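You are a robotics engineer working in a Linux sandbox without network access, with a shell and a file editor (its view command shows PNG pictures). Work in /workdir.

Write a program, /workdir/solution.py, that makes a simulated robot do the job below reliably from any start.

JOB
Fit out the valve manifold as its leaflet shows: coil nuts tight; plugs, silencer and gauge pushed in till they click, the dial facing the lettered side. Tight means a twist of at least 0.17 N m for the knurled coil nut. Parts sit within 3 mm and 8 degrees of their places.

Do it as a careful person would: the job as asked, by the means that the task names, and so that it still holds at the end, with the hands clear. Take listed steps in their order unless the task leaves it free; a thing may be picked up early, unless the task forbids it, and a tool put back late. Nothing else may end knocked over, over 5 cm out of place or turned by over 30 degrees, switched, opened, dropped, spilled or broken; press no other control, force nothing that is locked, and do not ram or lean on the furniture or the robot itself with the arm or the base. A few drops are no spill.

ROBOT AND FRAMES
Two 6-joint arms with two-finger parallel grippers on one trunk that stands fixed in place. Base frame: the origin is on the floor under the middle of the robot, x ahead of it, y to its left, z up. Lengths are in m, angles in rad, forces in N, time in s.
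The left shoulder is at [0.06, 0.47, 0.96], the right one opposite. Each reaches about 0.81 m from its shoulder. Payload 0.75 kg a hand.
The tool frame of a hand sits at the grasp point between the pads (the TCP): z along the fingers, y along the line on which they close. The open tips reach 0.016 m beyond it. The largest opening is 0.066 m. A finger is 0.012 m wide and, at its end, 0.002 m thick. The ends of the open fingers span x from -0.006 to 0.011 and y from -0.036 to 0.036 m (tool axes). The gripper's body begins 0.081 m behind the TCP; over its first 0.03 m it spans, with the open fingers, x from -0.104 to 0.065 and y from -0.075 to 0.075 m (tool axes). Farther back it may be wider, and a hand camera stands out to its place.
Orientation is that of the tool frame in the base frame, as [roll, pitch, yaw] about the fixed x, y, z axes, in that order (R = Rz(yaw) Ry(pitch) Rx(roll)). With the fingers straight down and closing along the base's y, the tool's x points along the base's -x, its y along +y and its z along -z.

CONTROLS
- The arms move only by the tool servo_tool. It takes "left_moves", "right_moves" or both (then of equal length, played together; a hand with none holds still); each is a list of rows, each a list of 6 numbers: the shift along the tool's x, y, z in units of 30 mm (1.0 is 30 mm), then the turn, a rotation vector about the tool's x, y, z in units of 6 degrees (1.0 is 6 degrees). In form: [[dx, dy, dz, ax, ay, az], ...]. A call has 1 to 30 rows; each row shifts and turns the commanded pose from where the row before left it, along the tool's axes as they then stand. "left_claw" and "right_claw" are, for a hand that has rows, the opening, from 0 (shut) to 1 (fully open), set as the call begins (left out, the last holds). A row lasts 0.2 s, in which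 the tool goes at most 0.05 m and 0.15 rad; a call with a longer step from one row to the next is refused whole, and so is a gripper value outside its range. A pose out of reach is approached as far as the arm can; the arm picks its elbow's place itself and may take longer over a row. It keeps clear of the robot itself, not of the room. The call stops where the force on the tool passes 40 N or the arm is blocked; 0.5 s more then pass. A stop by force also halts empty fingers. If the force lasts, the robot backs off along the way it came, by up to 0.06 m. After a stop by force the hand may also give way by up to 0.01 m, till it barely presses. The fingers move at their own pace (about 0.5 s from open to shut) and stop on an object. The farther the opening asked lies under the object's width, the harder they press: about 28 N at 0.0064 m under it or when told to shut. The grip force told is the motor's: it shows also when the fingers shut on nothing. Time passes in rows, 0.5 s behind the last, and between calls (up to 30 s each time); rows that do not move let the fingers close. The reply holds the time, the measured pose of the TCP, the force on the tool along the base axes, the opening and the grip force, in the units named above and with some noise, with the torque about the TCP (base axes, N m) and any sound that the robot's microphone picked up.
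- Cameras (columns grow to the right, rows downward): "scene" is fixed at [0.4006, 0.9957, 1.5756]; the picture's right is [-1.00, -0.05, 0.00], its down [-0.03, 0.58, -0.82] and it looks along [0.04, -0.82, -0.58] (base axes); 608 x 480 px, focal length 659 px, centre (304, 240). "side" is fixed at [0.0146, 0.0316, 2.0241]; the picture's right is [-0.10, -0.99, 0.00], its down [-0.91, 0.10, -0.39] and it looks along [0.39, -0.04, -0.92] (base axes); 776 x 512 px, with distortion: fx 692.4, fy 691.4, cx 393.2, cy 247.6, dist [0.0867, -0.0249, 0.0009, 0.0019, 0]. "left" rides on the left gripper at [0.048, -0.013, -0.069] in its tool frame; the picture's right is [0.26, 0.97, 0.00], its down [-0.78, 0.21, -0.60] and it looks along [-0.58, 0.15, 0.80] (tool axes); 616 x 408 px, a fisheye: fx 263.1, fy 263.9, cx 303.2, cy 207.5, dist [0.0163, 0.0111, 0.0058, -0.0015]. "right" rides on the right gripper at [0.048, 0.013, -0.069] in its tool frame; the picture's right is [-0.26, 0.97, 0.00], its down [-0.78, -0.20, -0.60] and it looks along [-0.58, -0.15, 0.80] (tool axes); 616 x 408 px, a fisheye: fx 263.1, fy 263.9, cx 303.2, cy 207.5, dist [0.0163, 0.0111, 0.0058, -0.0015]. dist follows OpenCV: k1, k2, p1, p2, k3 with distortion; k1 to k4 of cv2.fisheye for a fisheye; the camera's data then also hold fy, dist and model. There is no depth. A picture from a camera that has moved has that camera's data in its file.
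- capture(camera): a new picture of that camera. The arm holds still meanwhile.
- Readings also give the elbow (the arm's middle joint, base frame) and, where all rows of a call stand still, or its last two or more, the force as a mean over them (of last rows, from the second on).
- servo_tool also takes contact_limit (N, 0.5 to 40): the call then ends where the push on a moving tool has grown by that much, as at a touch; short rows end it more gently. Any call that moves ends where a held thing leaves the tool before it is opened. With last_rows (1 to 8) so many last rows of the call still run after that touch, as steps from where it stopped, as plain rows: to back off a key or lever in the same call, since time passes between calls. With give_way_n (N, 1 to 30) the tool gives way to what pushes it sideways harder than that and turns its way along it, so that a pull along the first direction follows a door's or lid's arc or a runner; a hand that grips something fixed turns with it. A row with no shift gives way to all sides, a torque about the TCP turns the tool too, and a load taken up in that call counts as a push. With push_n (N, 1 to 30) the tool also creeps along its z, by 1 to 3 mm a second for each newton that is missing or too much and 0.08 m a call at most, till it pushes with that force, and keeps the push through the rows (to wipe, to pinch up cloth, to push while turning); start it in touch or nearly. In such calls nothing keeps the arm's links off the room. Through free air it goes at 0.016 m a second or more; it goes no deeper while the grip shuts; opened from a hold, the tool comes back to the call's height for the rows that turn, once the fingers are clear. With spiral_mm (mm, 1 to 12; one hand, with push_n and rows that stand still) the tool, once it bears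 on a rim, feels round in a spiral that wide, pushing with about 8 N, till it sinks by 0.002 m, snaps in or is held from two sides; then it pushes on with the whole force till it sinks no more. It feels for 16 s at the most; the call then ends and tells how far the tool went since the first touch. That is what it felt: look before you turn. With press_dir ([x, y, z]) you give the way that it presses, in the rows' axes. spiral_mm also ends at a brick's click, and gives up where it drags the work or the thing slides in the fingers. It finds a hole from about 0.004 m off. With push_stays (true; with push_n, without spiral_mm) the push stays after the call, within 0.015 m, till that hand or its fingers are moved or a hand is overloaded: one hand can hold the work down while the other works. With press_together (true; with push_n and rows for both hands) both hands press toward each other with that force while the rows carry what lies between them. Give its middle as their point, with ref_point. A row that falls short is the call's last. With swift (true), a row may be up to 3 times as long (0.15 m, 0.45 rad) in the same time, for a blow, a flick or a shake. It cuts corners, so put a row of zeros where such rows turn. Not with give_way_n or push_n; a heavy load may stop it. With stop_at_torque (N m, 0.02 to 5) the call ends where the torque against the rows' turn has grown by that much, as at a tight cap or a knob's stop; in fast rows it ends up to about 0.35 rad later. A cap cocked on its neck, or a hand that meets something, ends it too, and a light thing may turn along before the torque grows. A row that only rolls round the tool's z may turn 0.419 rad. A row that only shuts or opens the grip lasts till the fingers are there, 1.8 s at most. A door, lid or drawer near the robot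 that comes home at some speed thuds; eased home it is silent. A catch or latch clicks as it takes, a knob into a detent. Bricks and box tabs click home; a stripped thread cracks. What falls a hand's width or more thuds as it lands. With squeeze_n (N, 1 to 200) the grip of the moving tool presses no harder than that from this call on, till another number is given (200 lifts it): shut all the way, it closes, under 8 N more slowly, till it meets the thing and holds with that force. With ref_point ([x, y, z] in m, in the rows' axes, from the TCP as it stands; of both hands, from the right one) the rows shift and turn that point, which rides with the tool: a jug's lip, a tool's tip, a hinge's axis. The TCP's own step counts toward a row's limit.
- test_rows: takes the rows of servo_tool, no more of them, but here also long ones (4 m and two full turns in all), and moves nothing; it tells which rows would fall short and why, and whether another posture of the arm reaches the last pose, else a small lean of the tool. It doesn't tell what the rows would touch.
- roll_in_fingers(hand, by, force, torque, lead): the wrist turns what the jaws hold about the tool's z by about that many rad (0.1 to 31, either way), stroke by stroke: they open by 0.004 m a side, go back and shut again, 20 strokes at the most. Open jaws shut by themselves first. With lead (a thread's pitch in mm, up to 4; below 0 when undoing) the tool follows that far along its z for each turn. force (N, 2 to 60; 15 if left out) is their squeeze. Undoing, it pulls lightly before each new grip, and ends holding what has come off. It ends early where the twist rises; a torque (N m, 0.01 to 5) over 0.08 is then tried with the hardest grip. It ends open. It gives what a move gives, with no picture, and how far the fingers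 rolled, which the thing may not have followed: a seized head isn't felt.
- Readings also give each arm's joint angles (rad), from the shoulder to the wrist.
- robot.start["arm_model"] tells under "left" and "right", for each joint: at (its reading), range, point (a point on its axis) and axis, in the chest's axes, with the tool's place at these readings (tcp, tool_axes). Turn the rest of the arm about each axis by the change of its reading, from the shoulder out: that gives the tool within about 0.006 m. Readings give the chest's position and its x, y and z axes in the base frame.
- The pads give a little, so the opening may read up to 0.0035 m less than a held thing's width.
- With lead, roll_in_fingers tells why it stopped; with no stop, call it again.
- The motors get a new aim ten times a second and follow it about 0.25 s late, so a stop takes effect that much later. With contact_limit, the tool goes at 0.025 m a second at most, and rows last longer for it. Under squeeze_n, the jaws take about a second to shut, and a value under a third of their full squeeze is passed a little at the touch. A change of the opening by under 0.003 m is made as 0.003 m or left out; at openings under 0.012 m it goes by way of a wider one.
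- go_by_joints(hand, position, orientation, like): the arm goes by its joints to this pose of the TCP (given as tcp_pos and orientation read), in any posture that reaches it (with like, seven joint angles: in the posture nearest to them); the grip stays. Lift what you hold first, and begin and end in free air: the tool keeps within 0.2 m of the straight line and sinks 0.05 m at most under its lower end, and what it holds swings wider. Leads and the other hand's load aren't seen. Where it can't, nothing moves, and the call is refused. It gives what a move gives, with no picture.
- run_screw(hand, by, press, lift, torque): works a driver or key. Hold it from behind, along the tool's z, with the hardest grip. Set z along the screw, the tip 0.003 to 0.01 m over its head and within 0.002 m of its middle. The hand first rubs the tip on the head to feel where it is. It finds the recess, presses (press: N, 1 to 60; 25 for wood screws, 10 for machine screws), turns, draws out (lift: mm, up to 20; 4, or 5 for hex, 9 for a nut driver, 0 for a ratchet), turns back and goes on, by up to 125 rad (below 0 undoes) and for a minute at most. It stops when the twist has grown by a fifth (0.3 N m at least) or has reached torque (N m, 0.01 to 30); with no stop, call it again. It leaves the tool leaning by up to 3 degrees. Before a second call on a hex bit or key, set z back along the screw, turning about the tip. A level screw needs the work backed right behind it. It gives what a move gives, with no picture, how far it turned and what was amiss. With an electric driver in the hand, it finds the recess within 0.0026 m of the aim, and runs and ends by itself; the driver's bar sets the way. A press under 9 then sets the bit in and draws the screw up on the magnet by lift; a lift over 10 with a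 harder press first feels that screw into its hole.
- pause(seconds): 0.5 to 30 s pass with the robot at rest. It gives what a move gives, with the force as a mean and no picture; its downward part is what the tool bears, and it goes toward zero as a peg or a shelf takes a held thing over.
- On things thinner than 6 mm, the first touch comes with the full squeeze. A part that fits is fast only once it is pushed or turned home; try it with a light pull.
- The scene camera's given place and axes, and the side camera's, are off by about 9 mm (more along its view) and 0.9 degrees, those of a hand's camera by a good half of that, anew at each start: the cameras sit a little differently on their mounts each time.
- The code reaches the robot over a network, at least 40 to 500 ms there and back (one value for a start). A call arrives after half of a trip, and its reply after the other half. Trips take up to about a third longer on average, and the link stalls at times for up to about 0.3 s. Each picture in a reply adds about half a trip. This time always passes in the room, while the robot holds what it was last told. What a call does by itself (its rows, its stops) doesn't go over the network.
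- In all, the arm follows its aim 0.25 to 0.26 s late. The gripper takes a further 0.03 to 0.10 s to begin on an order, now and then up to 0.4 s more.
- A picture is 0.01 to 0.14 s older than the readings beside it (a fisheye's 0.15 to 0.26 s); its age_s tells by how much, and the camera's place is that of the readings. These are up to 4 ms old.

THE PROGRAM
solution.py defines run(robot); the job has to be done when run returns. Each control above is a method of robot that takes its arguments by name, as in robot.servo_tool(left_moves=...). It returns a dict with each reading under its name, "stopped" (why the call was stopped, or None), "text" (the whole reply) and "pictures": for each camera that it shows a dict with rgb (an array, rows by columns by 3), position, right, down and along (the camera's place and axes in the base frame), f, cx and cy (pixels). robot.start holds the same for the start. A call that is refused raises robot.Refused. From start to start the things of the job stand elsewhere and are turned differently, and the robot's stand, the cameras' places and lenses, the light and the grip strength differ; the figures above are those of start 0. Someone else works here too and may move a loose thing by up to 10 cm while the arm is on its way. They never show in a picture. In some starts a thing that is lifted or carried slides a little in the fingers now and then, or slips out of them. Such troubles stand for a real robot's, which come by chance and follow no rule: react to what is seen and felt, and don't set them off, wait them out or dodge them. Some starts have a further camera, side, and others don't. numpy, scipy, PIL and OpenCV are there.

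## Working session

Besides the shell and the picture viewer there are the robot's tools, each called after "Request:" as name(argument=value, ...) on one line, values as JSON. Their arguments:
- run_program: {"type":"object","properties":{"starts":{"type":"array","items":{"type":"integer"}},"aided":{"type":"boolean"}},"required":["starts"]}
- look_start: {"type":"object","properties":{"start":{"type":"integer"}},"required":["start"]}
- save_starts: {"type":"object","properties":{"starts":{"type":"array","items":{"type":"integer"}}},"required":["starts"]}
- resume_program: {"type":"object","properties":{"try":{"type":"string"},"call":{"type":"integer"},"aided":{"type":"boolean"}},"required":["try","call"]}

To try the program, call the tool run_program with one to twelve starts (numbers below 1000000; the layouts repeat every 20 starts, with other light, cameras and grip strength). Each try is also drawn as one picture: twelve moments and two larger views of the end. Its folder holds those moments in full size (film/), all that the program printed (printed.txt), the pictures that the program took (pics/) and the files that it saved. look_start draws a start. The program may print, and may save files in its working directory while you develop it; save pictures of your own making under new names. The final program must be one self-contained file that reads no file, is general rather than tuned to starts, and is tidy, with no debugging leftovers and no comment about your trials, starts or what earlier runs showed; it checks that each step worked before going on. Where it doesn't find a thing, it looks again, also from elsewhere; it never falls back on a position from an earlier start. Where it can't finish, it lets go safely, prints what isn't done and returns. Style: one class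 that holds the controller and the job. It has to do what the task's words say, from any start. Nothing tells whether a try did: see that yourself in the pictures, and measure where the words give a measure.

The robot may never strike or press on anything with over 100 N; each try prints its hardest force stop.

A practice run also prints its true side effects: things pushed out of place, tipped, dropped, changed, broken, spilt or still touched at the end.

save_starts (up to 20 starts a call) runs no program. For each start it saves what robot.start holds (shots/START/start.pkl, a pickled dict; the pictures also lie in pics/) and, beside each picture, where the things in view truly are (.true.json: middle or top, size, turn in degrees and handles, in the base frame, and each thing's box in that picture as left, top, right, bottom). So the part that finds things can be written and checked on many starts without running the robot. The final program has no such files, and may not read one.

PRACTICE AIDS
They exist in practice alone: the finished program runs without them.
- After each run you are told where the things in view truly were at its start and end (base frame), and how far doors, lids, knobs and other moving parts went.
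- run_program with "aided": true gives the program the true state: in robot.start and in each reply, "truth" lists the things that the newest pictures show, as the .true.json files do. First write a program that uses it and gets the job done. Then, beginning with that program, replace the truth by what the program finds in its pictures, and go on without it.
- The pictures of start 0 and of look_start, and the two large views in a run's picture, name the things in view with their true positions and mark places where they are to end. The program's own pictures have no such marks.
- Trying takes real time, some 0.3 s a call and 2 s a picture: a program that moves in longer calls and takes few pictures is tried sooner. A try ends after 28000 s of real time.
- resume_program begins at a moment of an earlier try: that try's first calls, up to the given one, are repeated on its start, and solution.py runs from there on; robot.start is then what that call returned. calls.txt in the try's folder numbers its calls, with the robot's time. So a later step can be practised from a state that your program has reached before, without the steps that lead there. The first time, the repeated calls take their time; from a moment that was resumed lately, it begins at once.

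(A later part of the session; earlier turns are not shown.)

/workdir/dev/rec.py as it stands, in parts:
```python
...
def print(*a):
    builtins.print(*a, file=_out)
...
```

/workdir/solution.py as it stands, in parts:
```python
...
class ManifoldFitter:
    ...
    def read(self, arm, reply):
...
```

```bash
cd /workdir; sed -n 350,870p solution.py
```

```text
# ---------------------------------------------------------------- the kit, in mm

PORTS = {"P": (-30, 66, 3), "A": (-30, 18, 4), "B": (-30, -24, 4), "R": (-30, -66, 5)}
STEMS = [(22, 56), (22, 0), (22, -56)]
BLOCK_TOP, PORT_TOP, STEM_TOP = 40, 51.3, 85
DIAL, NEEDLE = np.array([-11.3, 0, 29.5]), -45.6 * DEG  # the gauge's dial: its middle, and where its needle rests
HOLDER_RIM = np.array([25, 29, 0]) * MM  # how far the holder of the push-in parts reaches beyond them


def manifold_shape():
    shape = [box((-54, 54), (-108, 108), (0, 7.8), DARK, creases=UNSEEN, spacing=3),
             box((-47.7, 47.5), (-87.8, 87.8), (7.8, BLOCK_TOP), ANY, spacing=3),
             box((-9, 9), (87.8, 100), (15, 32), UNSEEN, creases=UNSEEN)]
    for x, y, bore in PORTS.values():
        shape += [drum(x, y, (BLOCK_TOP, 49.5), bore + 4.3, ANY, sides=20, creases=UNSEEN),
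                  drum(x, y, (49.5, PORT_TOP), bore + 5.2, BLUE, creases=UNSEEN),
                  disc(x, y, PORT_TOP, bore + 0.2, ANY, sides=16)]
    for x, y in STEMS:
        shape += [drum(x, y, (BLOCK_TOP, 73.8), 6.4, ANY, creases=UNSEEN),
                  drum(x, y, (73.8, 76), (6.4, 3), UNSEEN, sides=12, creases=UNSEEN),
                  drum(x, y, (76, STEM_TOP), 3, ANY, sides=12, creases=UNSEEN)]
        shape += [box((x - 13.7, x + 13.7), (y + side * 16, y + side * 20), (BLOCK_TOP, 44), DARK, creases=UNSEEN)
                  for side in (-1, 1)]
    return shape


def finger_shape(opening):
    """Both fingers in the tool's frame: the wedges that show sharp edges, and the bulk behind."""
    shape = []
    for side in (1, -1):
        def section(x, y, z):
            return [(a, side * (opening / MM / 2 + b), z)
                    for a, b in ((x[0], y[0]), (x[1], y[0]), (x[1], y[1]), (x[0], y[1]))]
        root = section((-22.6, 19), (5.75, 26.7), -40)
        wedge = solid(section((-2.1, 7.8), (0.05, 1.7), 16.6), root, DARK, creases=UNSEEN)
        wedge.edges[wedge.edges[:, 2] < -34 * MM, 12] = UNSEEN
        shape += [wedge, solid(section((-22.6, 23), (5.75, 30), -40), section((-30, 32), (7, 40), -90),
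                               UNSEEN, creases=UNSEEN)]
    return shape


@lru_cache(maxsize=None)
def hand_shape(opening):
    """The fingers, the camera and the gripper's body, in the tool's frame."""
    return finger_shape(opening) + [box((28, 78), (-34, 34), (-100, -60), UNSEEN, spacing=5),
                                    box((-104, 65), (-75, 75), (-111, -81), UNSEEN, spacing=10)]


def coil_shape():
    return [box((-15.75, 15.75), (-14.75, 14.75), (0, 36.05), DARK, creases=UNSEEN),
            box((15.75, 29.3), (-11.45, 11.45), (6.2, 30.1), BRASS, creases=UNSEEN),
            box((-15.8, -15.75), (-10.2, 10.2), (12.5, 25), LIGHT, creases=UNSEEN),
            disc(0, 0, -0.02, 6.83, DARK, sides=20), disc(0, 0, 36.05, 6.83, DARK, sides=20)]


def turned_shape(tint, *tiers):
    """A round part, from tiers of (heights, radii)."""
    return [drum(0, 0, heights, radii, tint, sides=56, creases=UNSEEN, spacing=1) for heights, radii in tiers]


def nut_shape():
    return (turned_shape(BRASS, ((0, 2.3), 8.4), ((2.3, 4), (10.5, 12)), ((4, 12), 12), ((12, 13.3), (12, 10.6)))
            + [disc(0, 0, -0.02, 8.3, ANY, sides=48), disc(0, 0, -0.04, 4.2, DARK, sides=20),
               disc(0, 0, 13.3, 4.2, DARK, sides=20)])


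def plug_shape():
    return turned_shape(RED, ((0.15, 3.15), 7.8), ((3.15, 17.6), 6.4), ((17.6, 19.9), 7.86))


def silencer_shape():
    return turned_shape(BRASS, ((0, 5.8), 9.28), ((5.8, 28.65), 8.37), ((28.65, 35.6), (8.37, 5.97)))


def gauge_shape():
    return [box((-5.7, 5.7), (-5.7, 5.7), (0.1, 11), BRASS, creases=UNSEEN),
            drum(29.5, 0, (-11.1, 10.4), 19.87, DARK, sides=48, lying=True, creases=UNSEEN),
            drum(29.5, 0, (-11.15, -11.1), 18.2, LIGHT, sides=48, lying=True, creases=UNSEEN)]


def part_kind(name, count, shape, tint, grips, rests, tube=0, pushes=(), **sizes):
    """Grips: (turn, offset along x, width) for each way to take it; a round part has just one.
    Rests: the turns about x and y with which it can lie. Tube: the radius of its push-in end.
    Pushes: the forces (N) with which to push that home, one after the other.
    Sizes: its height and half width, how high its foot waits above the mat, how far above its
    seat it first meets the manifold, and how high over its foot the fingers take it."""
    whole = shape + (turned_shape(RED if tint == RED else BRASS, ((-11, 0), tube)) if tube else [])
    return Record(name=name, count=count, shape=shape, whole=whole, tint=tint, tube=tube, pushes=pushes,
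                  round=len(grips) == 1,
                  grips=[(yaw * DEG, offset * MM, width * MM) for yaw, offset, width in grips],
                  rests=[frame(axes=turn([x * DEG, y * DEG, 0])) for x, y in rests],
                  **{key: value * MM for key, value in sizes.items()})


COIL = part_kind("coil", 3, coil_shape(), DARK, [(0, 0, 29.5), (180, 0, 29.5), (90, 6.8, 45), (-90, 6.8, 45)],
                 [(0, 0), (90, 0), (-90, 0), (0, -90), (0, 90), (180, 0)],
                 height=36, radius=16, waits=0, meets=45, waist=21)
NUT = part_kind("coil nut", 3, nut_shape(), BRASS, [(0, 0, 24)], [(0, 0), (0, 90), (0, 180)],
                height=13.3, radius=12, waits=0, meets=9, waist=8)
PLUG = part_kind("plug", 2, plug_shape(), RED, [(0, 0, 14)], [(0, 90)], tube=3.9, pushes=(25, 28, 30),
                 height=20, radius=7, waits=19.7, meets=11, waist=10.5)
SILENCER = part_kind("silencer", 1, silencer_shape(), BRASS, [(0, 0, 16.7)], [(0, 92)], tube=4.9, pushes=(22, 24, 30),
                     height=35.6, radius=8.5, waits=19.7, meets=11, waist=15)
GAUGE = part_kind("gauge", 1, gauge_shape(), DARK, [(0, 0, 39.7), (180, 0, 39.7), (90, 0, 21.5), (-90, 0, 21.5)],
                  [(0, 90), (0, -90), (65, 0), (-65, 0)], tube=2.9, pushes=(18, 14, 17),
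                  height=49.4, radius=17, waits=19.7, meets=11, waist=28)


# The turns after which a part has nearly the same outline, so that only its markings tell.
COIL.flip, NUT.flip = (frame((0, 0, z * MM), turn([np.pi, 0, 0])) for z in (36.05, 15.6))
GAUGE.flip = upright((-0.7 * MM, 0, 0), np.pi)


def setups(hand):
    """The pairs of hand and station with which to go at a seat: this hand at its own station and, if that
    can't see or take the part, the other hand, and then both with the manifold out of the way."""
    return [(hand, hand), (1 - hand, hand), (hand, 1 - hand), (1 - hand, 1 - hand), (hand, hand)]


def seat_for(kind, name, x, y, z):
    return Record(kind=kind, name=name, pose=frame(np.array([x, y, z]) * MM), setups=setups(1 if kind.tube else 0),
                  approached=False, clicked=False, filled=False)


def loose_part(kind, pose, seat=None, disturbed=False, examined=False):
    """A part that isn't fitted yet. It may sit in a seat, no longer stand as the kit had it,
    or just have been seen from close by."""
    return Record(kind=kind, pose=pose, seat=seat, disturbed=disturbed, examined=examined)


def leaflet():
    """The seats on the manifold, in the order in which the leaflet fills them."""
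    seats = [seat_for(kind, "%s %d" % (kind.name, 3 - i), *STEMS[i], z)
             for kind, z in ((COIL, BLOCK_TOP + 0.5), (NUT, 77.3)) for i in (2, 1, 0)]
    return seats + [seat_for(kind, "%s in port %s" % (kind.name, port), *PORTS[port][:2], PORT_TOP + 1)
                    for kind, port in ((PLUG, "A"), (PLUG, "B"), (SILENCER, "R"), (GAUGE, "P"))]


def lowest(shape, pose):
    return min(apply(pose, part.edges[:, :3])[:, 2].min() for part in shape)


def tilt(pose):
    """How far a pose's z axis is from straight up."""
    return np.arccos(np.clip(pose[2, 2], -1, 1))


def resting(kind, rest, spot, yaw):
    """The pose of a part that lies that way with its middle over a spot on a surface."""
    pose = upright(spot, yaw) @ rest @ frame(-kind.height / 2 * UP)
    return raised(pose, spot[2] - lowest(kind.whole, pose))


# ---------------------------------------------------------------- finding things in a whole picture

def blue_spots(view):
    """The middles of the blue patches in a picture, largest first."""
    red, green, blue = cv2.split(cv2.GaussianBlur(view.rgb, (0, 0), 1.0))
    mask = (blue - red > 0.33 * blue + 6) & (blue > 1.05 * green)
    _, _, stats, _ = cv2.connectedComponentsWithStats(mask.astype(np.uint8))
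    stats = sorted((s for s in stats[1:] if s[4] >= 8), key=lambda s: -s[4])[:14]
    return np.array([s[:2] + (s[2:4] - 1) / 2 for s in stats]).reshape(-1, 2)


def find_manifold(view, camera, shape, covers=()):
    """The manifold's pose in the camera's frame, from its row of blue rings; None if it isn't there."""
    spots = blue_spots(view)
    if len(spots) < 3:
        return None
    rings = np.array([(x, y, PORT_TOP) for x, y, _ in PORTS.values()]) * MM
    sights = rays(view, spots) @ camera[:3, :3].T
    below = np.flatnonzero(sights[:, 2] < -0.15)
    guesses = []
    for i, j in permutations(below, 2):
        first, last = sights[i] / -sights[i, 2], sights[j] / -sights[j, 2]
        for a, b in ((0, 3), (0, 2), (1, 3)):
            height = (rings[a, 1] - rings[b, 1]) / np.linalg.norm(first - last)
            pose = upright((0, 0, 0), np.arctan2(*(first - last)[1::-1]) - np.pi / 2)
            pose[:3, 3] = camera[:3, 3] + height * first - apply(pose, rings[a])
            pose = inverse(camera) @ pose
            expected = project(view, apply(pose, rings))
            misses = np.linalg.norm(expected[:, None] - spots, axis=2).min(1) / np.linalg.norm(spots[i] - spots[j])
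            if np.sum(misses < 0.06) >= 3 and 0.04 < height < 1.6:
                guesses.append((np.minimum(misses, 0.06).sum(), pose))
    best = None
    for _, pose in sorted(guesses, key=lambda guess: guess[0])[:4]:
        pivot = frame(rings.mean(0))
        leans = [pose @ pivot @ frame(axes=turn([0, a * DEG, 0])) @ inverse(pivot) for a in (-6, -3, 0, 3, 6)]
        fit = locate(view, shape, pose, spread(15, 5), covers, radius=6, variants=leans)
        fit = refine(view, shape, fit.pose, pose, spread(15, 5), covers)
        if best is None or fit.support > best.support:
            best = fit
        if best.support > 0.75:
            break
    return best if best is not None and best.support > 0.55 else None


def tint_mask(view, tint):
    """How much each pixel looks like the tint, from 0 to 1."""
    if tint not in view.masks:
        red, green, blue = cv2.split(cv2.GaussianBlur(view.rgb, (0, 0), 1.0) + 4)
        if tint == RED:
            share = (1 - np.maximum(green, blue) / red - 0.25) / 0.2
        elif tint == BRASS:
            share = np.minimum((1 - blue / green - 0.1) / 0.15, (red / green - 0.88) / 0.1)
            share = np.minimum(share, (green / red - 0.5) / 0.1)
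        else:
            share = (0.7 - (view.grey + 4) / np.percentile(view.grey + 4, 70)) / 0.2
        view.masks[tint] = np.clip(share, 0, 1).astype(np.float32)
    return view.masks[tint]


def explained(sights, tint, covers):
    """Which sights (in the camera's frame) end on a known thing of this tint."""
    eye, flat = np.zeros(3), sights.reshape(-1, 3)
    alike = depths([part for part in covers if part.tint == tint], eye, flat, 1.5 * MM)
    others = depths([part for part in covers if part.tint != tint], eye, flat, -1 * MM)
    return (alike < others).reshape(sights.shape[:-1])


def likely_sights(view, kind, level, covers):
    """The directions, likeliest first, of patches with the part's colour and the size it has at that level."""
    pixels = np.stack(np.meshgrid(np.arange(0, view.size[0], 2), np.arange(0, view.size[1], 2)), -1)
    sights = rays(view, pixels)
    known = cv2.resize(explained(sights, kind.tint, covers).astype(np.float32), tuple(view.size))
    sights = sights @ view.pose[:3, :3].T
    reach = (view.pose[2, 3] - level) / np.maximum(-sights[..., 2], 1e-3)
    radius = view.focal[0] * kind.radius / np.maximum(reach, 0.03)
    mask = tint_mask(view, kind.tint)
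    if kind.tint == DARK:  # a dial or a label counts with what surrounds it
        _, labels, stats, _ = cv2.connectedComponentsWithStats((mask == 0).astype(np.uint8), connectivity=4)
        mask = np.maximum(mask, (labels > 0) & (stats[labels, 4] < 5 * radius.max() ** 2))
    mask = mask * (1 - known)

    def ring(share):
        spots = [(pixels + share * radius[..., None] * [np.cos(a), np.sin(a)]).astype(np.float32)
                 for a in np.arange(12) * np.pi / 6]
        return np.mean([cv2.remap(mask, spot, None, cv2.INTER_LINEAR) for spot in spots], 0)

    scores = cv2.GaussianBlur((ring(0.5) + 2 * ring(0.85)) / 3 - 0.7 * ring(1.7), (0, 0), 1.5)
    scores[(reach > 0.5) | ~in_picture(view, pixels, 12)] = 0
    rows, columns = np.nonzero((scores >= cv2.dilate(scores, np.ones((9, 9), np.uint8))) & (scores > 0.15))
    return sights[rows, columns][np.argsort(-scores[rows, columns])]


def likeness(view, shape, pose, covers):
    """How much of a shape (pose in the camera's frame) has its own colours in the picture."""
    solids, eye = moved([part for part in shape if part.tint < ANY], pose), np.zeros(3)
    corners = project(view, np.vstack([part.edges[:, :3] for part in solids]))
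    pixels = np.stack(np.meshgrid(*np.linspace(corners.min(0), corners.max(0), 18).T), -1).reshape(-1, 2)
    sights = rays(view, pixels)
    entries = np.array([entry(part, eye, sights) for part in solids])
    own = np.flatnonzero((entries.min(0) < depths(covers, eye, sights, 1.0 * MM)) & in_picture(view, pixels))
    columns, rows = np.rint(pixels[own]).astype(int).T
    tints, grey = np.array([part.tint for part in solids])[entries.argmin(0)[own]], view.grey[rows, columns] + 4
    shares = np.zeros(len(own))
    for tint in set(tints) - {LIGHT}:
        shares[tints == tint] = tint_mask(view, tint)[rows, columns][tints == tint]
    if np.any(tints == DARK):  # dials and labels are light by comparison with their housings, unless both glare
        lightness = grey / np.median(grey[tints == DARK])
        shares = np.where(tints == LIGHT, np.clip(lightness - 2, 0.5 * (grey > 250), 1), shares)
    return float(np.mean(shares)) if len(own) else 0.0


def fit_part(view, shape, guesses, shift, angle, covers, radius=12, alike=0.6):
    """Fit a part near the best of some guesses. These, and the doubts (mm, degrees), are in the room's axes.
    The support is marked down where less than the share `alike` of the part has its own colours."""
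    variants = [inverse(view.pose) @ guess for guess in guesses]
    found = [match + (pose,) for pose in variants for match in slide(view, shape, pose, radius, covers, 2)]
    fits = []
    for _, pose, variant in sorted(found, key=lambda match: -match[0])[:3 + len(guesses) // 8]:
        axes = np.kron(np.eye(2), (view.pose @ variant)[:3, :3])
        fit = refine(view, shape, pose, variant, axes.T @ spread(shift, angle) @ axes, covers)
        fit.like = likeness(view, shape, fit.pose, covers)
        fit.merit = fit.support * fit.like * fit.count ** 0.25
        fit.support *= min(fit.like / alike, 1)
        fits.append(fit)
    best = max(fits, key=lambda fit: fit.merit, default=None)
    if best is None or best.count < 20:
        return Record(pose=guesses[0], support=0.0, merit=0.0, count=0)
    best.pose = view.pose @ best.pose
    return best


def fit_fallen(view, kind, spot, covers):
    """Fit a part that lies over a spot: on one of its sides, or else leaning in whatever way."""
    guesses = [resting(kind, rest, spot, yaw) for rest in kind.rests
               for yaw in YAWS[:1 if kind.round and abs(rest[2, 2]) > 0.9 else None]]
    best = fit_part(view, kind.whole, guesses, (15, 15, 5), (6, 6, 15), covers, radius=20)
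    middle, chance = frame(kind.waist * UP), np.random.default_rng(0)
    for scatter in (90, 30, 15, 10):
        if best.support < 0.8 and (scatter == 90 or best.support > 0.25):
            turns = chance.normal(0, scatter * DEG, (30 + scatter * (1 if kind.round else 3), 3))
            guesses = [best.pose @ middle @ frame(axes=turn(vector)) @ inverse(middle) for vector in turns]
            fit = fit_part(view, kind.whole, guesses, (15, 15, 10), 20, covers, radius=16)
            best = max(best, fit, key=lambda fit: fit.merit)
    return best


def face_shades(view, pose, points, normal, covers, least_slant, tint=LIGHT):
    """The picture's brightness (or other tint) at points (mm) on a part's face; None unless that is in plain sight."""
    pose = inverse(view.pose) @ pose
    points = apply(pose, points * MM)
    middle, pixels = points.reshape(-1, 3).mean(0), project(view, points)
    if (np.linalg.norm(middle) > 0.2 or -unit(middle) @ pose[:3, :3] @ normal < np.sin(least_slant)
            or not in_picture(view, pixels).all() or hidden(covers, np.zeros(3), points.reshape(-1, 3)).mean() > 0.1):
        return None
    return map_coordinates(view.channels[tint] + 4, [pixels[..., 1], pixels[..., 0]], order=1)


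def label_inverted(view, pose, covers):
    """Whether a coil's label sits low and has the gap in its writing on the wrong side."""
    y, z = np.meshgrid(np.arange(-8, 8.1, 0.5), np.arange(9, 25, 0.5))
    shades = face_shades(view, pose, np.stack([np.full_like(y, -15.8), y, z], -1), [-1, 0, 0], covers, 10 * DEG)
    if shades is None:
        return False
    writing = (z > 13) & (z < 20)
    gap = shades[writing & (np.abs(y + 2.2) < 0.6)].mean() - shades[writing & (np.abs(y - 2.2) < 0.6)].mean()
    return gap + shades[z > 21.5].mean() - shades[z < 12].mean() < -0.2 * np.ptp(shades)


def nut_inverted(view, pose, covers):
    """Whether a nut shows its collar where its smooth top should be, or the reverse."""
    angle, radius = np.meshgrid(YAWS, np.arange(5.8, 10.4, 0.3))
    ring = np.stack([radius * np.cos(angle), radius * np.sin(angle), np.full_like(angle, 13.3)], -1)
    for facing, smooth in ((pose, True), (pose @ NUT.flip, False)):
        shades = face_shades(view, facing, ring, UP, covers, 35 * DEG)
        if shades is not None:
            trend = np.polynomial.polynomial.polyfit(radius[:, 0], shades, 1)
            roughness = np.std(shades - trend[0] - trend[1] * radius, 0) / shades.mean(0)
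            return (np.median(roughness) < 0.025) != smooth
    return False


def needle(view, pose, covers):
    """What the place of a gauge's dial shows: None unless that is in plain sight; else whether it has a red needle,
    and the gauge's pose, turned about the dial's axis to suit that needle."""
    grid = np.stack(np.meshgrid(*[np.arange(-15, 15.1, 0.4)] * 2), -1).reshape(-1, 2)
    grid = grid[np.linalg.norm(grid, axis=1) < 15]
    points = np.c_[np.zeros(len(grid)), grid] + DIAL
    reds, greys = (face_shades(view, pose, points, [-1, 0, 0], covers, 20 * DEG, tint) for tint in (RED, LIGHT))
    if reds is None:
        return None
    redness = (reds - 4 - np.median(reds - 4) * greys / np.median(greys)) / np.median(greys)
    weights = np.clip(redness - 0.4 * redness.max(), 0, None) + 1e-9
    (across, along), axes = np.linalg.eigh(np.cov(grid.T, aweights=weights))
    y, z = axes[:, 1] * np.sign(axes[:, 1] @ np.average(grid, 0, weights))
    roll = frame(DIAL * MM, turn([np.arctan2(z, y) - NEEDLE, 0, 0])) @ frame(-DIAL * MM)
    return Record(found=redness.max() > 0.05 and across < 1.8 and 4 < along < 30, pose=pose @ roll)


def gauge_reversed(view, pose, covers):
    """Whether a gauge shows its dial where its back should be, or the reverse; None if it shows neither."""
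    for facing, dial in ((pose, True), (pose @ GAUGE.flip, False)):
        shown = needle(view, facing, covers)
        if shown is not None:
            return bool(shown.found) != dial
    return None


def right_way_round(view, kind, pose, covers):
    """The pose, flipped if the part's markings show that it lies the other way round."""
    test = {COIL.name: label_inverted, NUT.name: nut_inverted, GAUGE.name: gauge_reversed}.get(kind.name)
    return pose @ kind.flip if test and test(view, pose, covers) else pose


# ---------------------------------------------------------------- the arms

JOINTS = [0, 1, 3, 4, 5, 6]  # the third listed joint never turns
DOWN = np.diag([-1.0, 1.0, -1.0])
TIP = 16.6 * MM  # from the TCP to the fingertips
STRAIGHT_ELBOW, STRAIGHT_WRIST = 0.21, 0.12  # the least bends with which the arm stays under control
SOFTNESS = np.array([6.4, 3, 2.4, 13, 13, 60]) / 1000  # of each joint, in rad per N m
OPEN = 66 * MM
CLEAR, PARKED = 0.14, 0.25  # heights over the mat: at which the TCP passes over everything, and at which it waits
SLIDING_FORCE, LIFT = 8.0, 3.5  # N for each hand: to slide the bare manifold, and to lighten it meanwhile
NEAR_HOME = 35 * MM  # how near to its first place the manifold is put back
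LEAN_COST = 15  # in choosing a grasp, for each rad by which the hand leans
STATIONS = (0.405, 0.11), (0.425, -0.065)  # where the left and the right hand reach the manifold from above
STROKE = 2.9  # how far the last joint turns to either side
TIGHT = 0.21  # N m: the twist asked for, and what the joint's friction may add to its reading
# In x and y from the manifold's first place: the middle and the half size of the area in which its parts
# are looked for, and spots on either side where one may be set down.
WORK_AREA = (-0.025, 0.0), (0.2, 0.42)
FREE_SPOTS = [(-0.13, 0.285), (0.02, 0.285), (-0.13, 0.22), (-0.06, 0.285), (0.02, 0.22), (-0.06, 0.22)]


def forward(arm, joints):
    """The tool's pose at these joint angles, and its motion for each joint."""
    pose, points, axes = np.eye(4), [], []
    for point, axis, angle in zip(arm.points, arm.axes, joints - arm.zero):
        points.append(apply(pose, point))
        axes.append(pose[:3, :3] @ axis)
        rotation = turn(axis * angle)
        pose = pose @ frame(point - rotation @ point, rotation)
    pose = pose @ arm.tool
    return pose, np.hstack([np.cross(axes, pose[:3, 3] - points), axes]).T


def solve(arm, goal, joints):
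    """Joint angles near the given ones that reach the goal; None if there are none."""
    joints = np.array(joints, float)
    for _ in range(40):
        pose, rates = forward(arm, joints)
        miss = np.r_[goal[:3, 3] - pose[:3, 3], turn_of(goal[:3, :3] @ pose[:3, :3].T)]
        if np.abs(miss).max() < 1e-6:
            return joints
        step = np.linalg.solve(rates.T @ rates + 1e-6 * np.eye(6), rates.T @ miss)
        joints += step / max(1, np.abs(step[:5]).max() / 0.4)
        joints[2] = max(joints[2], STRAIGHT_ELBOW)
    return None


def bearing(arm, point):
    """The direction from the shoulder to a point, seen from above."""
    return np.arctan2(point[1] - arm.points[0, 1], point[0] - arm.points[0, 0])


def play(arm, joints):
    """How far the command runs ahead of each joint when that turns backward and forward."""
    reach = np.linalg.norm((forward(arm, joints)[0][:3, 3] - arm.points[0])[:2])
    return MM * np.array([[-2.5, -63 * reach, -6, -4.5, -6, -4.5], [2.5, 15 * reach, 9, 2.5, 1, 4.5]])


def rows_for(arm, aims):
    """The rows that take the arm's command through these joint angles, each with the angles it leads to."""
    commanded, rows = forward(arm, arm.aim)[0], []
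    for aim in aims:
        aim = np.r_[aim[:2], max(aim[2], STRAIGHT_ELBOW), aim[3:]]
        step = step_of(inverse(commanded) @ forward(arm, aim)[0])
        count = int(max(np.linalg.norm(step[:3]) / 0.045, np.linalg.norm(step[3:]) / 0.14)) + 1
        for share in np.arange(1, count + 1) / count:
            part = inverse(nudge(step * (share - 1 / count))) @ nudge(step * share)
            rows.append(((step_of(part) / np.repeat([30 * MM, 6 * DEG], 3)).tolist(), aim))
        commanded = commanded @ nudge(step)
    return rows


def hand_axes(yaw, lean=0.0):
    """Fingers down with the camera looking along yaw, then leant so that they point that way."""
    return turn([0, 0, yaw]) @ turn([0, -lean, 0]) @ DOWN


# ---------------------------------------------------------------- grasps

def reaching(spot, floor, past=5 * MM):
    """The tool's pose with the fingertips just past a spot (a pose), and kept above a floor."""
    tool = spot @ frame((0, 0, past - TIP))
    corners = apply(tool, [(-6 * MM, 0, TIP), (11 * MM, 0, TIP)])
    return raised(tool, max(floor - corners[:, 2].min(), 0))


def grasps(kind, pose):
    """The proper ways to take a part as it lies: its pose, the tool's pose on it, the width, and a rank."""
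    standing, floor, poses = tilt(pose) < 30 * DEG, lowest(kind.shape, pose), [pose]
    if kind.round and abs(pose[2, 2]) > 0.7:
        poses = [pose @ upright((0, 0, 0), yaw) for yaw in YAWS]
    elif kind.round:
        poses = [pose @ upright((0, 0, 0), np.arctan2(pose[2, 1], pose[2, 0]) + yaw) for yaw in (0, np.pi)]
    for pose, (rank, (yaw, offset, width)) in product(poses, enumerate(kind.grips)):
        for lean in np.arange(-180, 180, 10 if standing else 5) * DEG:
            tool = pose @ frame((offset, 0, kind.waist), hand_axes(yaw, lean))
            if tilt(tool) > 125 * DEG and abs(tool[2, 1]) < 0.4:
                tool = reaching(tool, floor + 3 * MM) if standing else reaching(tool, floor + MM, 7 * MM)
                yield Record(pose=pose, grasp=inverse(pose) @ tool, width=width, rank=rank, rough=False)


def rough_grasps(kind, pose, chance):
    """Ways to get hold of a part from any side and anywhere along it, just to move it elsewhere."""
    points = np.vstack([apply(pose, part.edges[:, :3]) for part in kind.whole])
    for along in (kind.waist, kind.height - 3 * MM, -5 * MM if kind.tube else 3 * MM):
        for yaw, lean in product(YAWS, np.array([0, 15, 29, 36, 43, 50]) * DEG):
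            tool = reaching(frame(apply(pose, along * UP), hand_axes(yaw, lean)), points[:, 2].min() + MM)
            x, y, z = apply(inverse(tool), points).T
            between = y[(z < TIP) & (np.abs(x - 3 * MM) < 5 * MM + 0.35 * (TIP - z))]
            if len(between) and 5 * MM < np.ptp(between) < OPEN - 8 * MM:
                tool = tool @ frame((0, (between.min() + between.max()) / 2, 0))
                rank = (np.ptp(between) + 2 * abs(along - kind.waist)) / (4 * MM) + 3 * chance.random()
                yield Record(pose=pose, grasp=inverse(pose) @ tool, width=np.ptp(between), rank=rank, rough=True)


def best_move(ease, ways, places, spare, most_lean=55 * DEG):
    """The best of the ways to take a part, with so much spare room between the fingers, and to set it at
    one of the places (pose, cost); None if there is none."""
    best = None
    ups, costs = np.reshape([pose[2, :3] for pose, _ in places], (-1, 3)), np.array([cost for _, cost in places])
    for way in sorted(ways, key=lambda way: -tilt(way.pose @ way.grasp)):
        leans = np.arccos(np.clip(-ups @ way.grasp[:3, 2], -1, 1))
        least = np.where(leans < most_lean, costs + LEAN_COST * leans, np.inf)
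        start = way.rank + LEAN_COST * (np.pi - tilt(way.pose @ way.grasp))
        for index in np.argsort(least):
            if start + least[index] >= (np.inf if best is None else best.cost - 0.5):
                break
            start = way.rank + ease(way.pose @ way.grasp, way.width + spare)
            if np.isfinite(start):
                cost = start + costs[index] + ease(places[index][0] @ way.grasp, way.width + 8 * MM)
                if cost < (np.inf if best is None else best.cost):
                    best = Record(cost=cost, end=places[index][0], opening=way.width + spare, **vars(way))
    return best


class Trouble(Exception):
    """A step did not go as it should."""


class ManifoldFitter:
    """Drives the two arms by what their cameras see, and fits out the manifold."""

    def __init__(self, robot):
        self.robot = robot
        self.arms = [self.make_arm(name, index) for index, name in enumerate(("left", "right"))]
        self.body = manifold_shape()
        self.seats = leaflet()
        self.loose, self.holder_spots, self.taken = [], [], Counter()
        self.shaken = False
        self.home = self.lost_at = None
        # What is estimated: six joint offsets for each arm, then the manifold's x, y, z and yaw.
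        # Until the manifold is seen, the mat is taken to lie well under the hands.
        self.state = np.r_[np.zeros(14), min(robot.start[arm.name + "_tcp_pos"][2] for arm in self.arms) - PARKED, 0]
```

```bash
cd /workdir; python3 -m pyflakes solution.py 2>&1 | head; python3 - <<'E'
import ast,re,collections
src=open('solution.py').read(); t=ast.parse(src)
names=collections.Counter(re.findall(r'[A-Za-z_][A-Za-z_0-9]*',re.sub(r'""".*?"""|#.*','',src,flags=0)))
print('once:',[n for n in ast.walk(t) if isinstance(n,(ast.FunctionDef,)) and names[n.name]<2 for n in [n.name]])
print('const once:',[n.id for n in ast.walk(t) if isinstance(n,ast.Name) and isinstance(n.ctx,ast.Store) and n.id.isupper() and names[n.id]<2])
attrs=collections.Counter(n.attr for n in ast.walk(t) if isinstance(n,ast.Attribute) and isinstance(n.ctx,ast.Load))
kw={k.arg for n in ast.walk(t) if isinstance(n,ast.Call) and getattr(n.func,'id','')=='Record' for k in n.keywords if k.arg}
kw|={n.attr for n in ast.walk(t) if isinstance(n,ast.Attribute) and isinstance(n.ctx,ast.Store)}
print('fields never read:',[k for k in kw if not attrs[k]])
for f in ast.walk(t):
    if isinstance(f,ast.FunctionDef):
        st={n.id for n in ast.walk(f) if isinstance(n,ast.Name) and isinstance(n.ctx,ast.Store)}|{a.arg for a in f.args.args}
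        ld={n.id for n in ast.walk(f) if isinstance(n,ast.Name) and isinstance(n.ctx,ast.Load)}
        u=st-ld-{'_','self'}
        if u: print(f.name,u)
E
grep -n "#" solution.py | grep -v "# ----" | cut -c1-170; grep -n "evidence\|\.like" solution.py; grep -n -i "start\b\|trial\|debug\|open(" solution.py | cut -c1-150
```

```text
python3.13: No module named pyflakes
once: ['__init__']
const once: []
fields never read: ['evidence', 'torque']
covers {'arm'}
357:DIAL, NEEDLE = np.array([-11.3, 0, 29.5]), -45.6 * DEG  # the gauge's dial: its middle, and where its needle rests
358:HOLDER_RIM = np.array([25, 29, 0]) * MM  # how far the holder of the push-in parts reaches beyond them
460:# The turns after which a part has nearly the same outline, so that only its markings tell.
581:    if kind.tint == DARK:  # a dial or a label counts with what surrounds it
610:    if np.any(tints == DARK):  # dials and labels are light by comparison with their housings, unless both glare
720:JOINTS = [0, 1, 3, 4, 5, 6]  # the third listed joint never turns
722:TIP = 16.6 * MM  # from the TCP to the fingertips
723:STRAIGHT_ELBOW, STRAIGHT_WRIST = 0.21, 0.12  # the least bends with which the arm stays under control
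724:SOFTNESS = np.array([6.4, 3, 2.4, 13, 13, 60]) / 1000  # of each joint, in rad per N m
726:CLEAR, PARKED = 0.14, 0.25  # heights over the mat: at which the TCP passes over everything, and at which it waits
727:SLIDING_FORCE, LIFT = 8.0, 3.5  # N for each hand: to slide the bare manifold, and to lighten it meanwhile
728:NEAR_HOME = 35 * MM  # how near to its first place the manifold is put back
729:LEAN_COST = 15  # in choosing a grasp, for each rad by which the hand leans
730:STATIONS = (0.405, 0.11), (0.425, -0.065)  # where the left and the right hand reach the manifold from above
731:STROKE = 2.9  # how far the last joint turns to either side
732:TIGHT = 0.21  # N m: the twist asked for, and what the joint's friction may add to its reading
733:# In x and y from the manifold's first place: the middle and the half size of the area in which its parts
734:# are looked for, and spots on either side where one may be set down.
868:        # What is estimated: six joint offsets for each arm, then the manifold's x, y, z and yaw.
869:        # Until the manifold is seen, the mat is taken to lie well under the hands.
886:        # The tool's pose in the frame of its camera.
924:            if arm.held is not None and reply[arm.name + "_gripper_force"] < 8:  # the grip is slack: see how it ends
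995:        if arm.held is None and "held thing" in (reply["stopped"] or ""):  # the fingers have merely lost touch
1288:            upended = not kind.tube and tilt(fit.pose) > 135 * DEG  # that only counts if its markings say so
1441:                if arm.force[2] > 14:  # the fingertips bear on something: go no deeper
1483:        if np.linalg.norm((self.pose(arm) - pose)[:2, 3]) > 3 * MM:  # it sprang aside: a finger could hook the part
1570:        if not reply["stopped"]:  # a stop at a touch brings the command back to where the hand is
1574:                lift = min(arm.force[2] - 3, 35) * MM  # the arm gives about a millimetre for each newton
1606:        if arm.held.engaged and self.held_from(arm, place)[2] > NUT.meets:  # it may only have jammed on the stem
1615:            if stopped:  # a nut that comes tight throws the hand aside
1656:        # After a mishap, the camera has to see by a coil's label that it is the right way up.
1702:        # A gauge can't be turned once it has clicked: after a mishap, it is first looked at in its port.
295:    evidence, support, count = np.zeros((6, 6)), 0.0, 0
300:            return Record(pose=guess, covariance=covariance, evidence=0 * evidence, support=0.0, count=count)
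306:            evidence = rates.T @ (rates * weights[:, None])
307:            step = np.linalg.solve(evidence + prior, rates.T @ (weights * offsets) - prior @ drift)
310:    return Record(pose=pose, covariance=np.linalg.inv(evidence + prior), evidence=evidence,
625:        fit.like = likeness(view, shape, fit.pose, covers)
626:        fit.merit = fit.support * fit.like * fit.count ** 0.25
627:        fit.support *= min(fit.like / alike, 1)
841:        start = way.rank + LEAN_COST * (np.pi - tilt(way.pose @ way.grasp))
843:            if start + least[index] >= (np.inf if best is None else best.cost - 0.5):
845:            start = way.rank + ease(way.pose @ way.grasp, way.width + spare)
846:            if np.isfinite(start):
847:                cost = start + costs[index] + ease(places[index][0] @ way.grasp, way.width + 8 * MM)
870:        self.state = np.r_[np.zeros(14), min(robot.start[arm.name + "_tcp_pos"][2] for arm in self.arms) - PARKED, 0]
876:        start = self.robot.start
877:        model, chest = start["arm_model"][name], frame(start["chest position"], np.array(start["chest axes"]).T)
884:        self.read(arm, start)
887:        arm.mount = inverse(make_view(start["pictures"][name]).pose) @ forward(arm, arm.joints)[0]
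1163:    def haul(self, start, end, shares):
1165:        holds = [inverse(start) @ self.pose(arm) for arm in self.arms]
1166:        way, swing = (end - start)[:2, 3], wrap(heading(end) - heading(start))
1171:            place = upright(start[:3, 3] + np.r_[share * way, 0], heading(start) + share * swing)
1185:                    hold[:3, 3] = (inverse(start) @ self.pose(arm))[:3, 3]
1194:        shift = np.mean([self.pose(arm) - start @ hold for arm, hold in zip(self.arms, holds)], 0)[:3, 3]
1195:        self.expect_manifold(frame(shift) @ start)
1599:        """Start a nut on its thread and turn it, stroke by stroke. Returns whether it ended tight."""
1760:        """Pictures that may show the manifold: those of the start, then new ones with the hands elsewhere."""
1761:        fixed = [name for name in ("scene", "side") if name in self.robot.start["pictures"]]
1762:        yield from (make_view(self.robot.start["pictures"][name]) for name in fixed)
```

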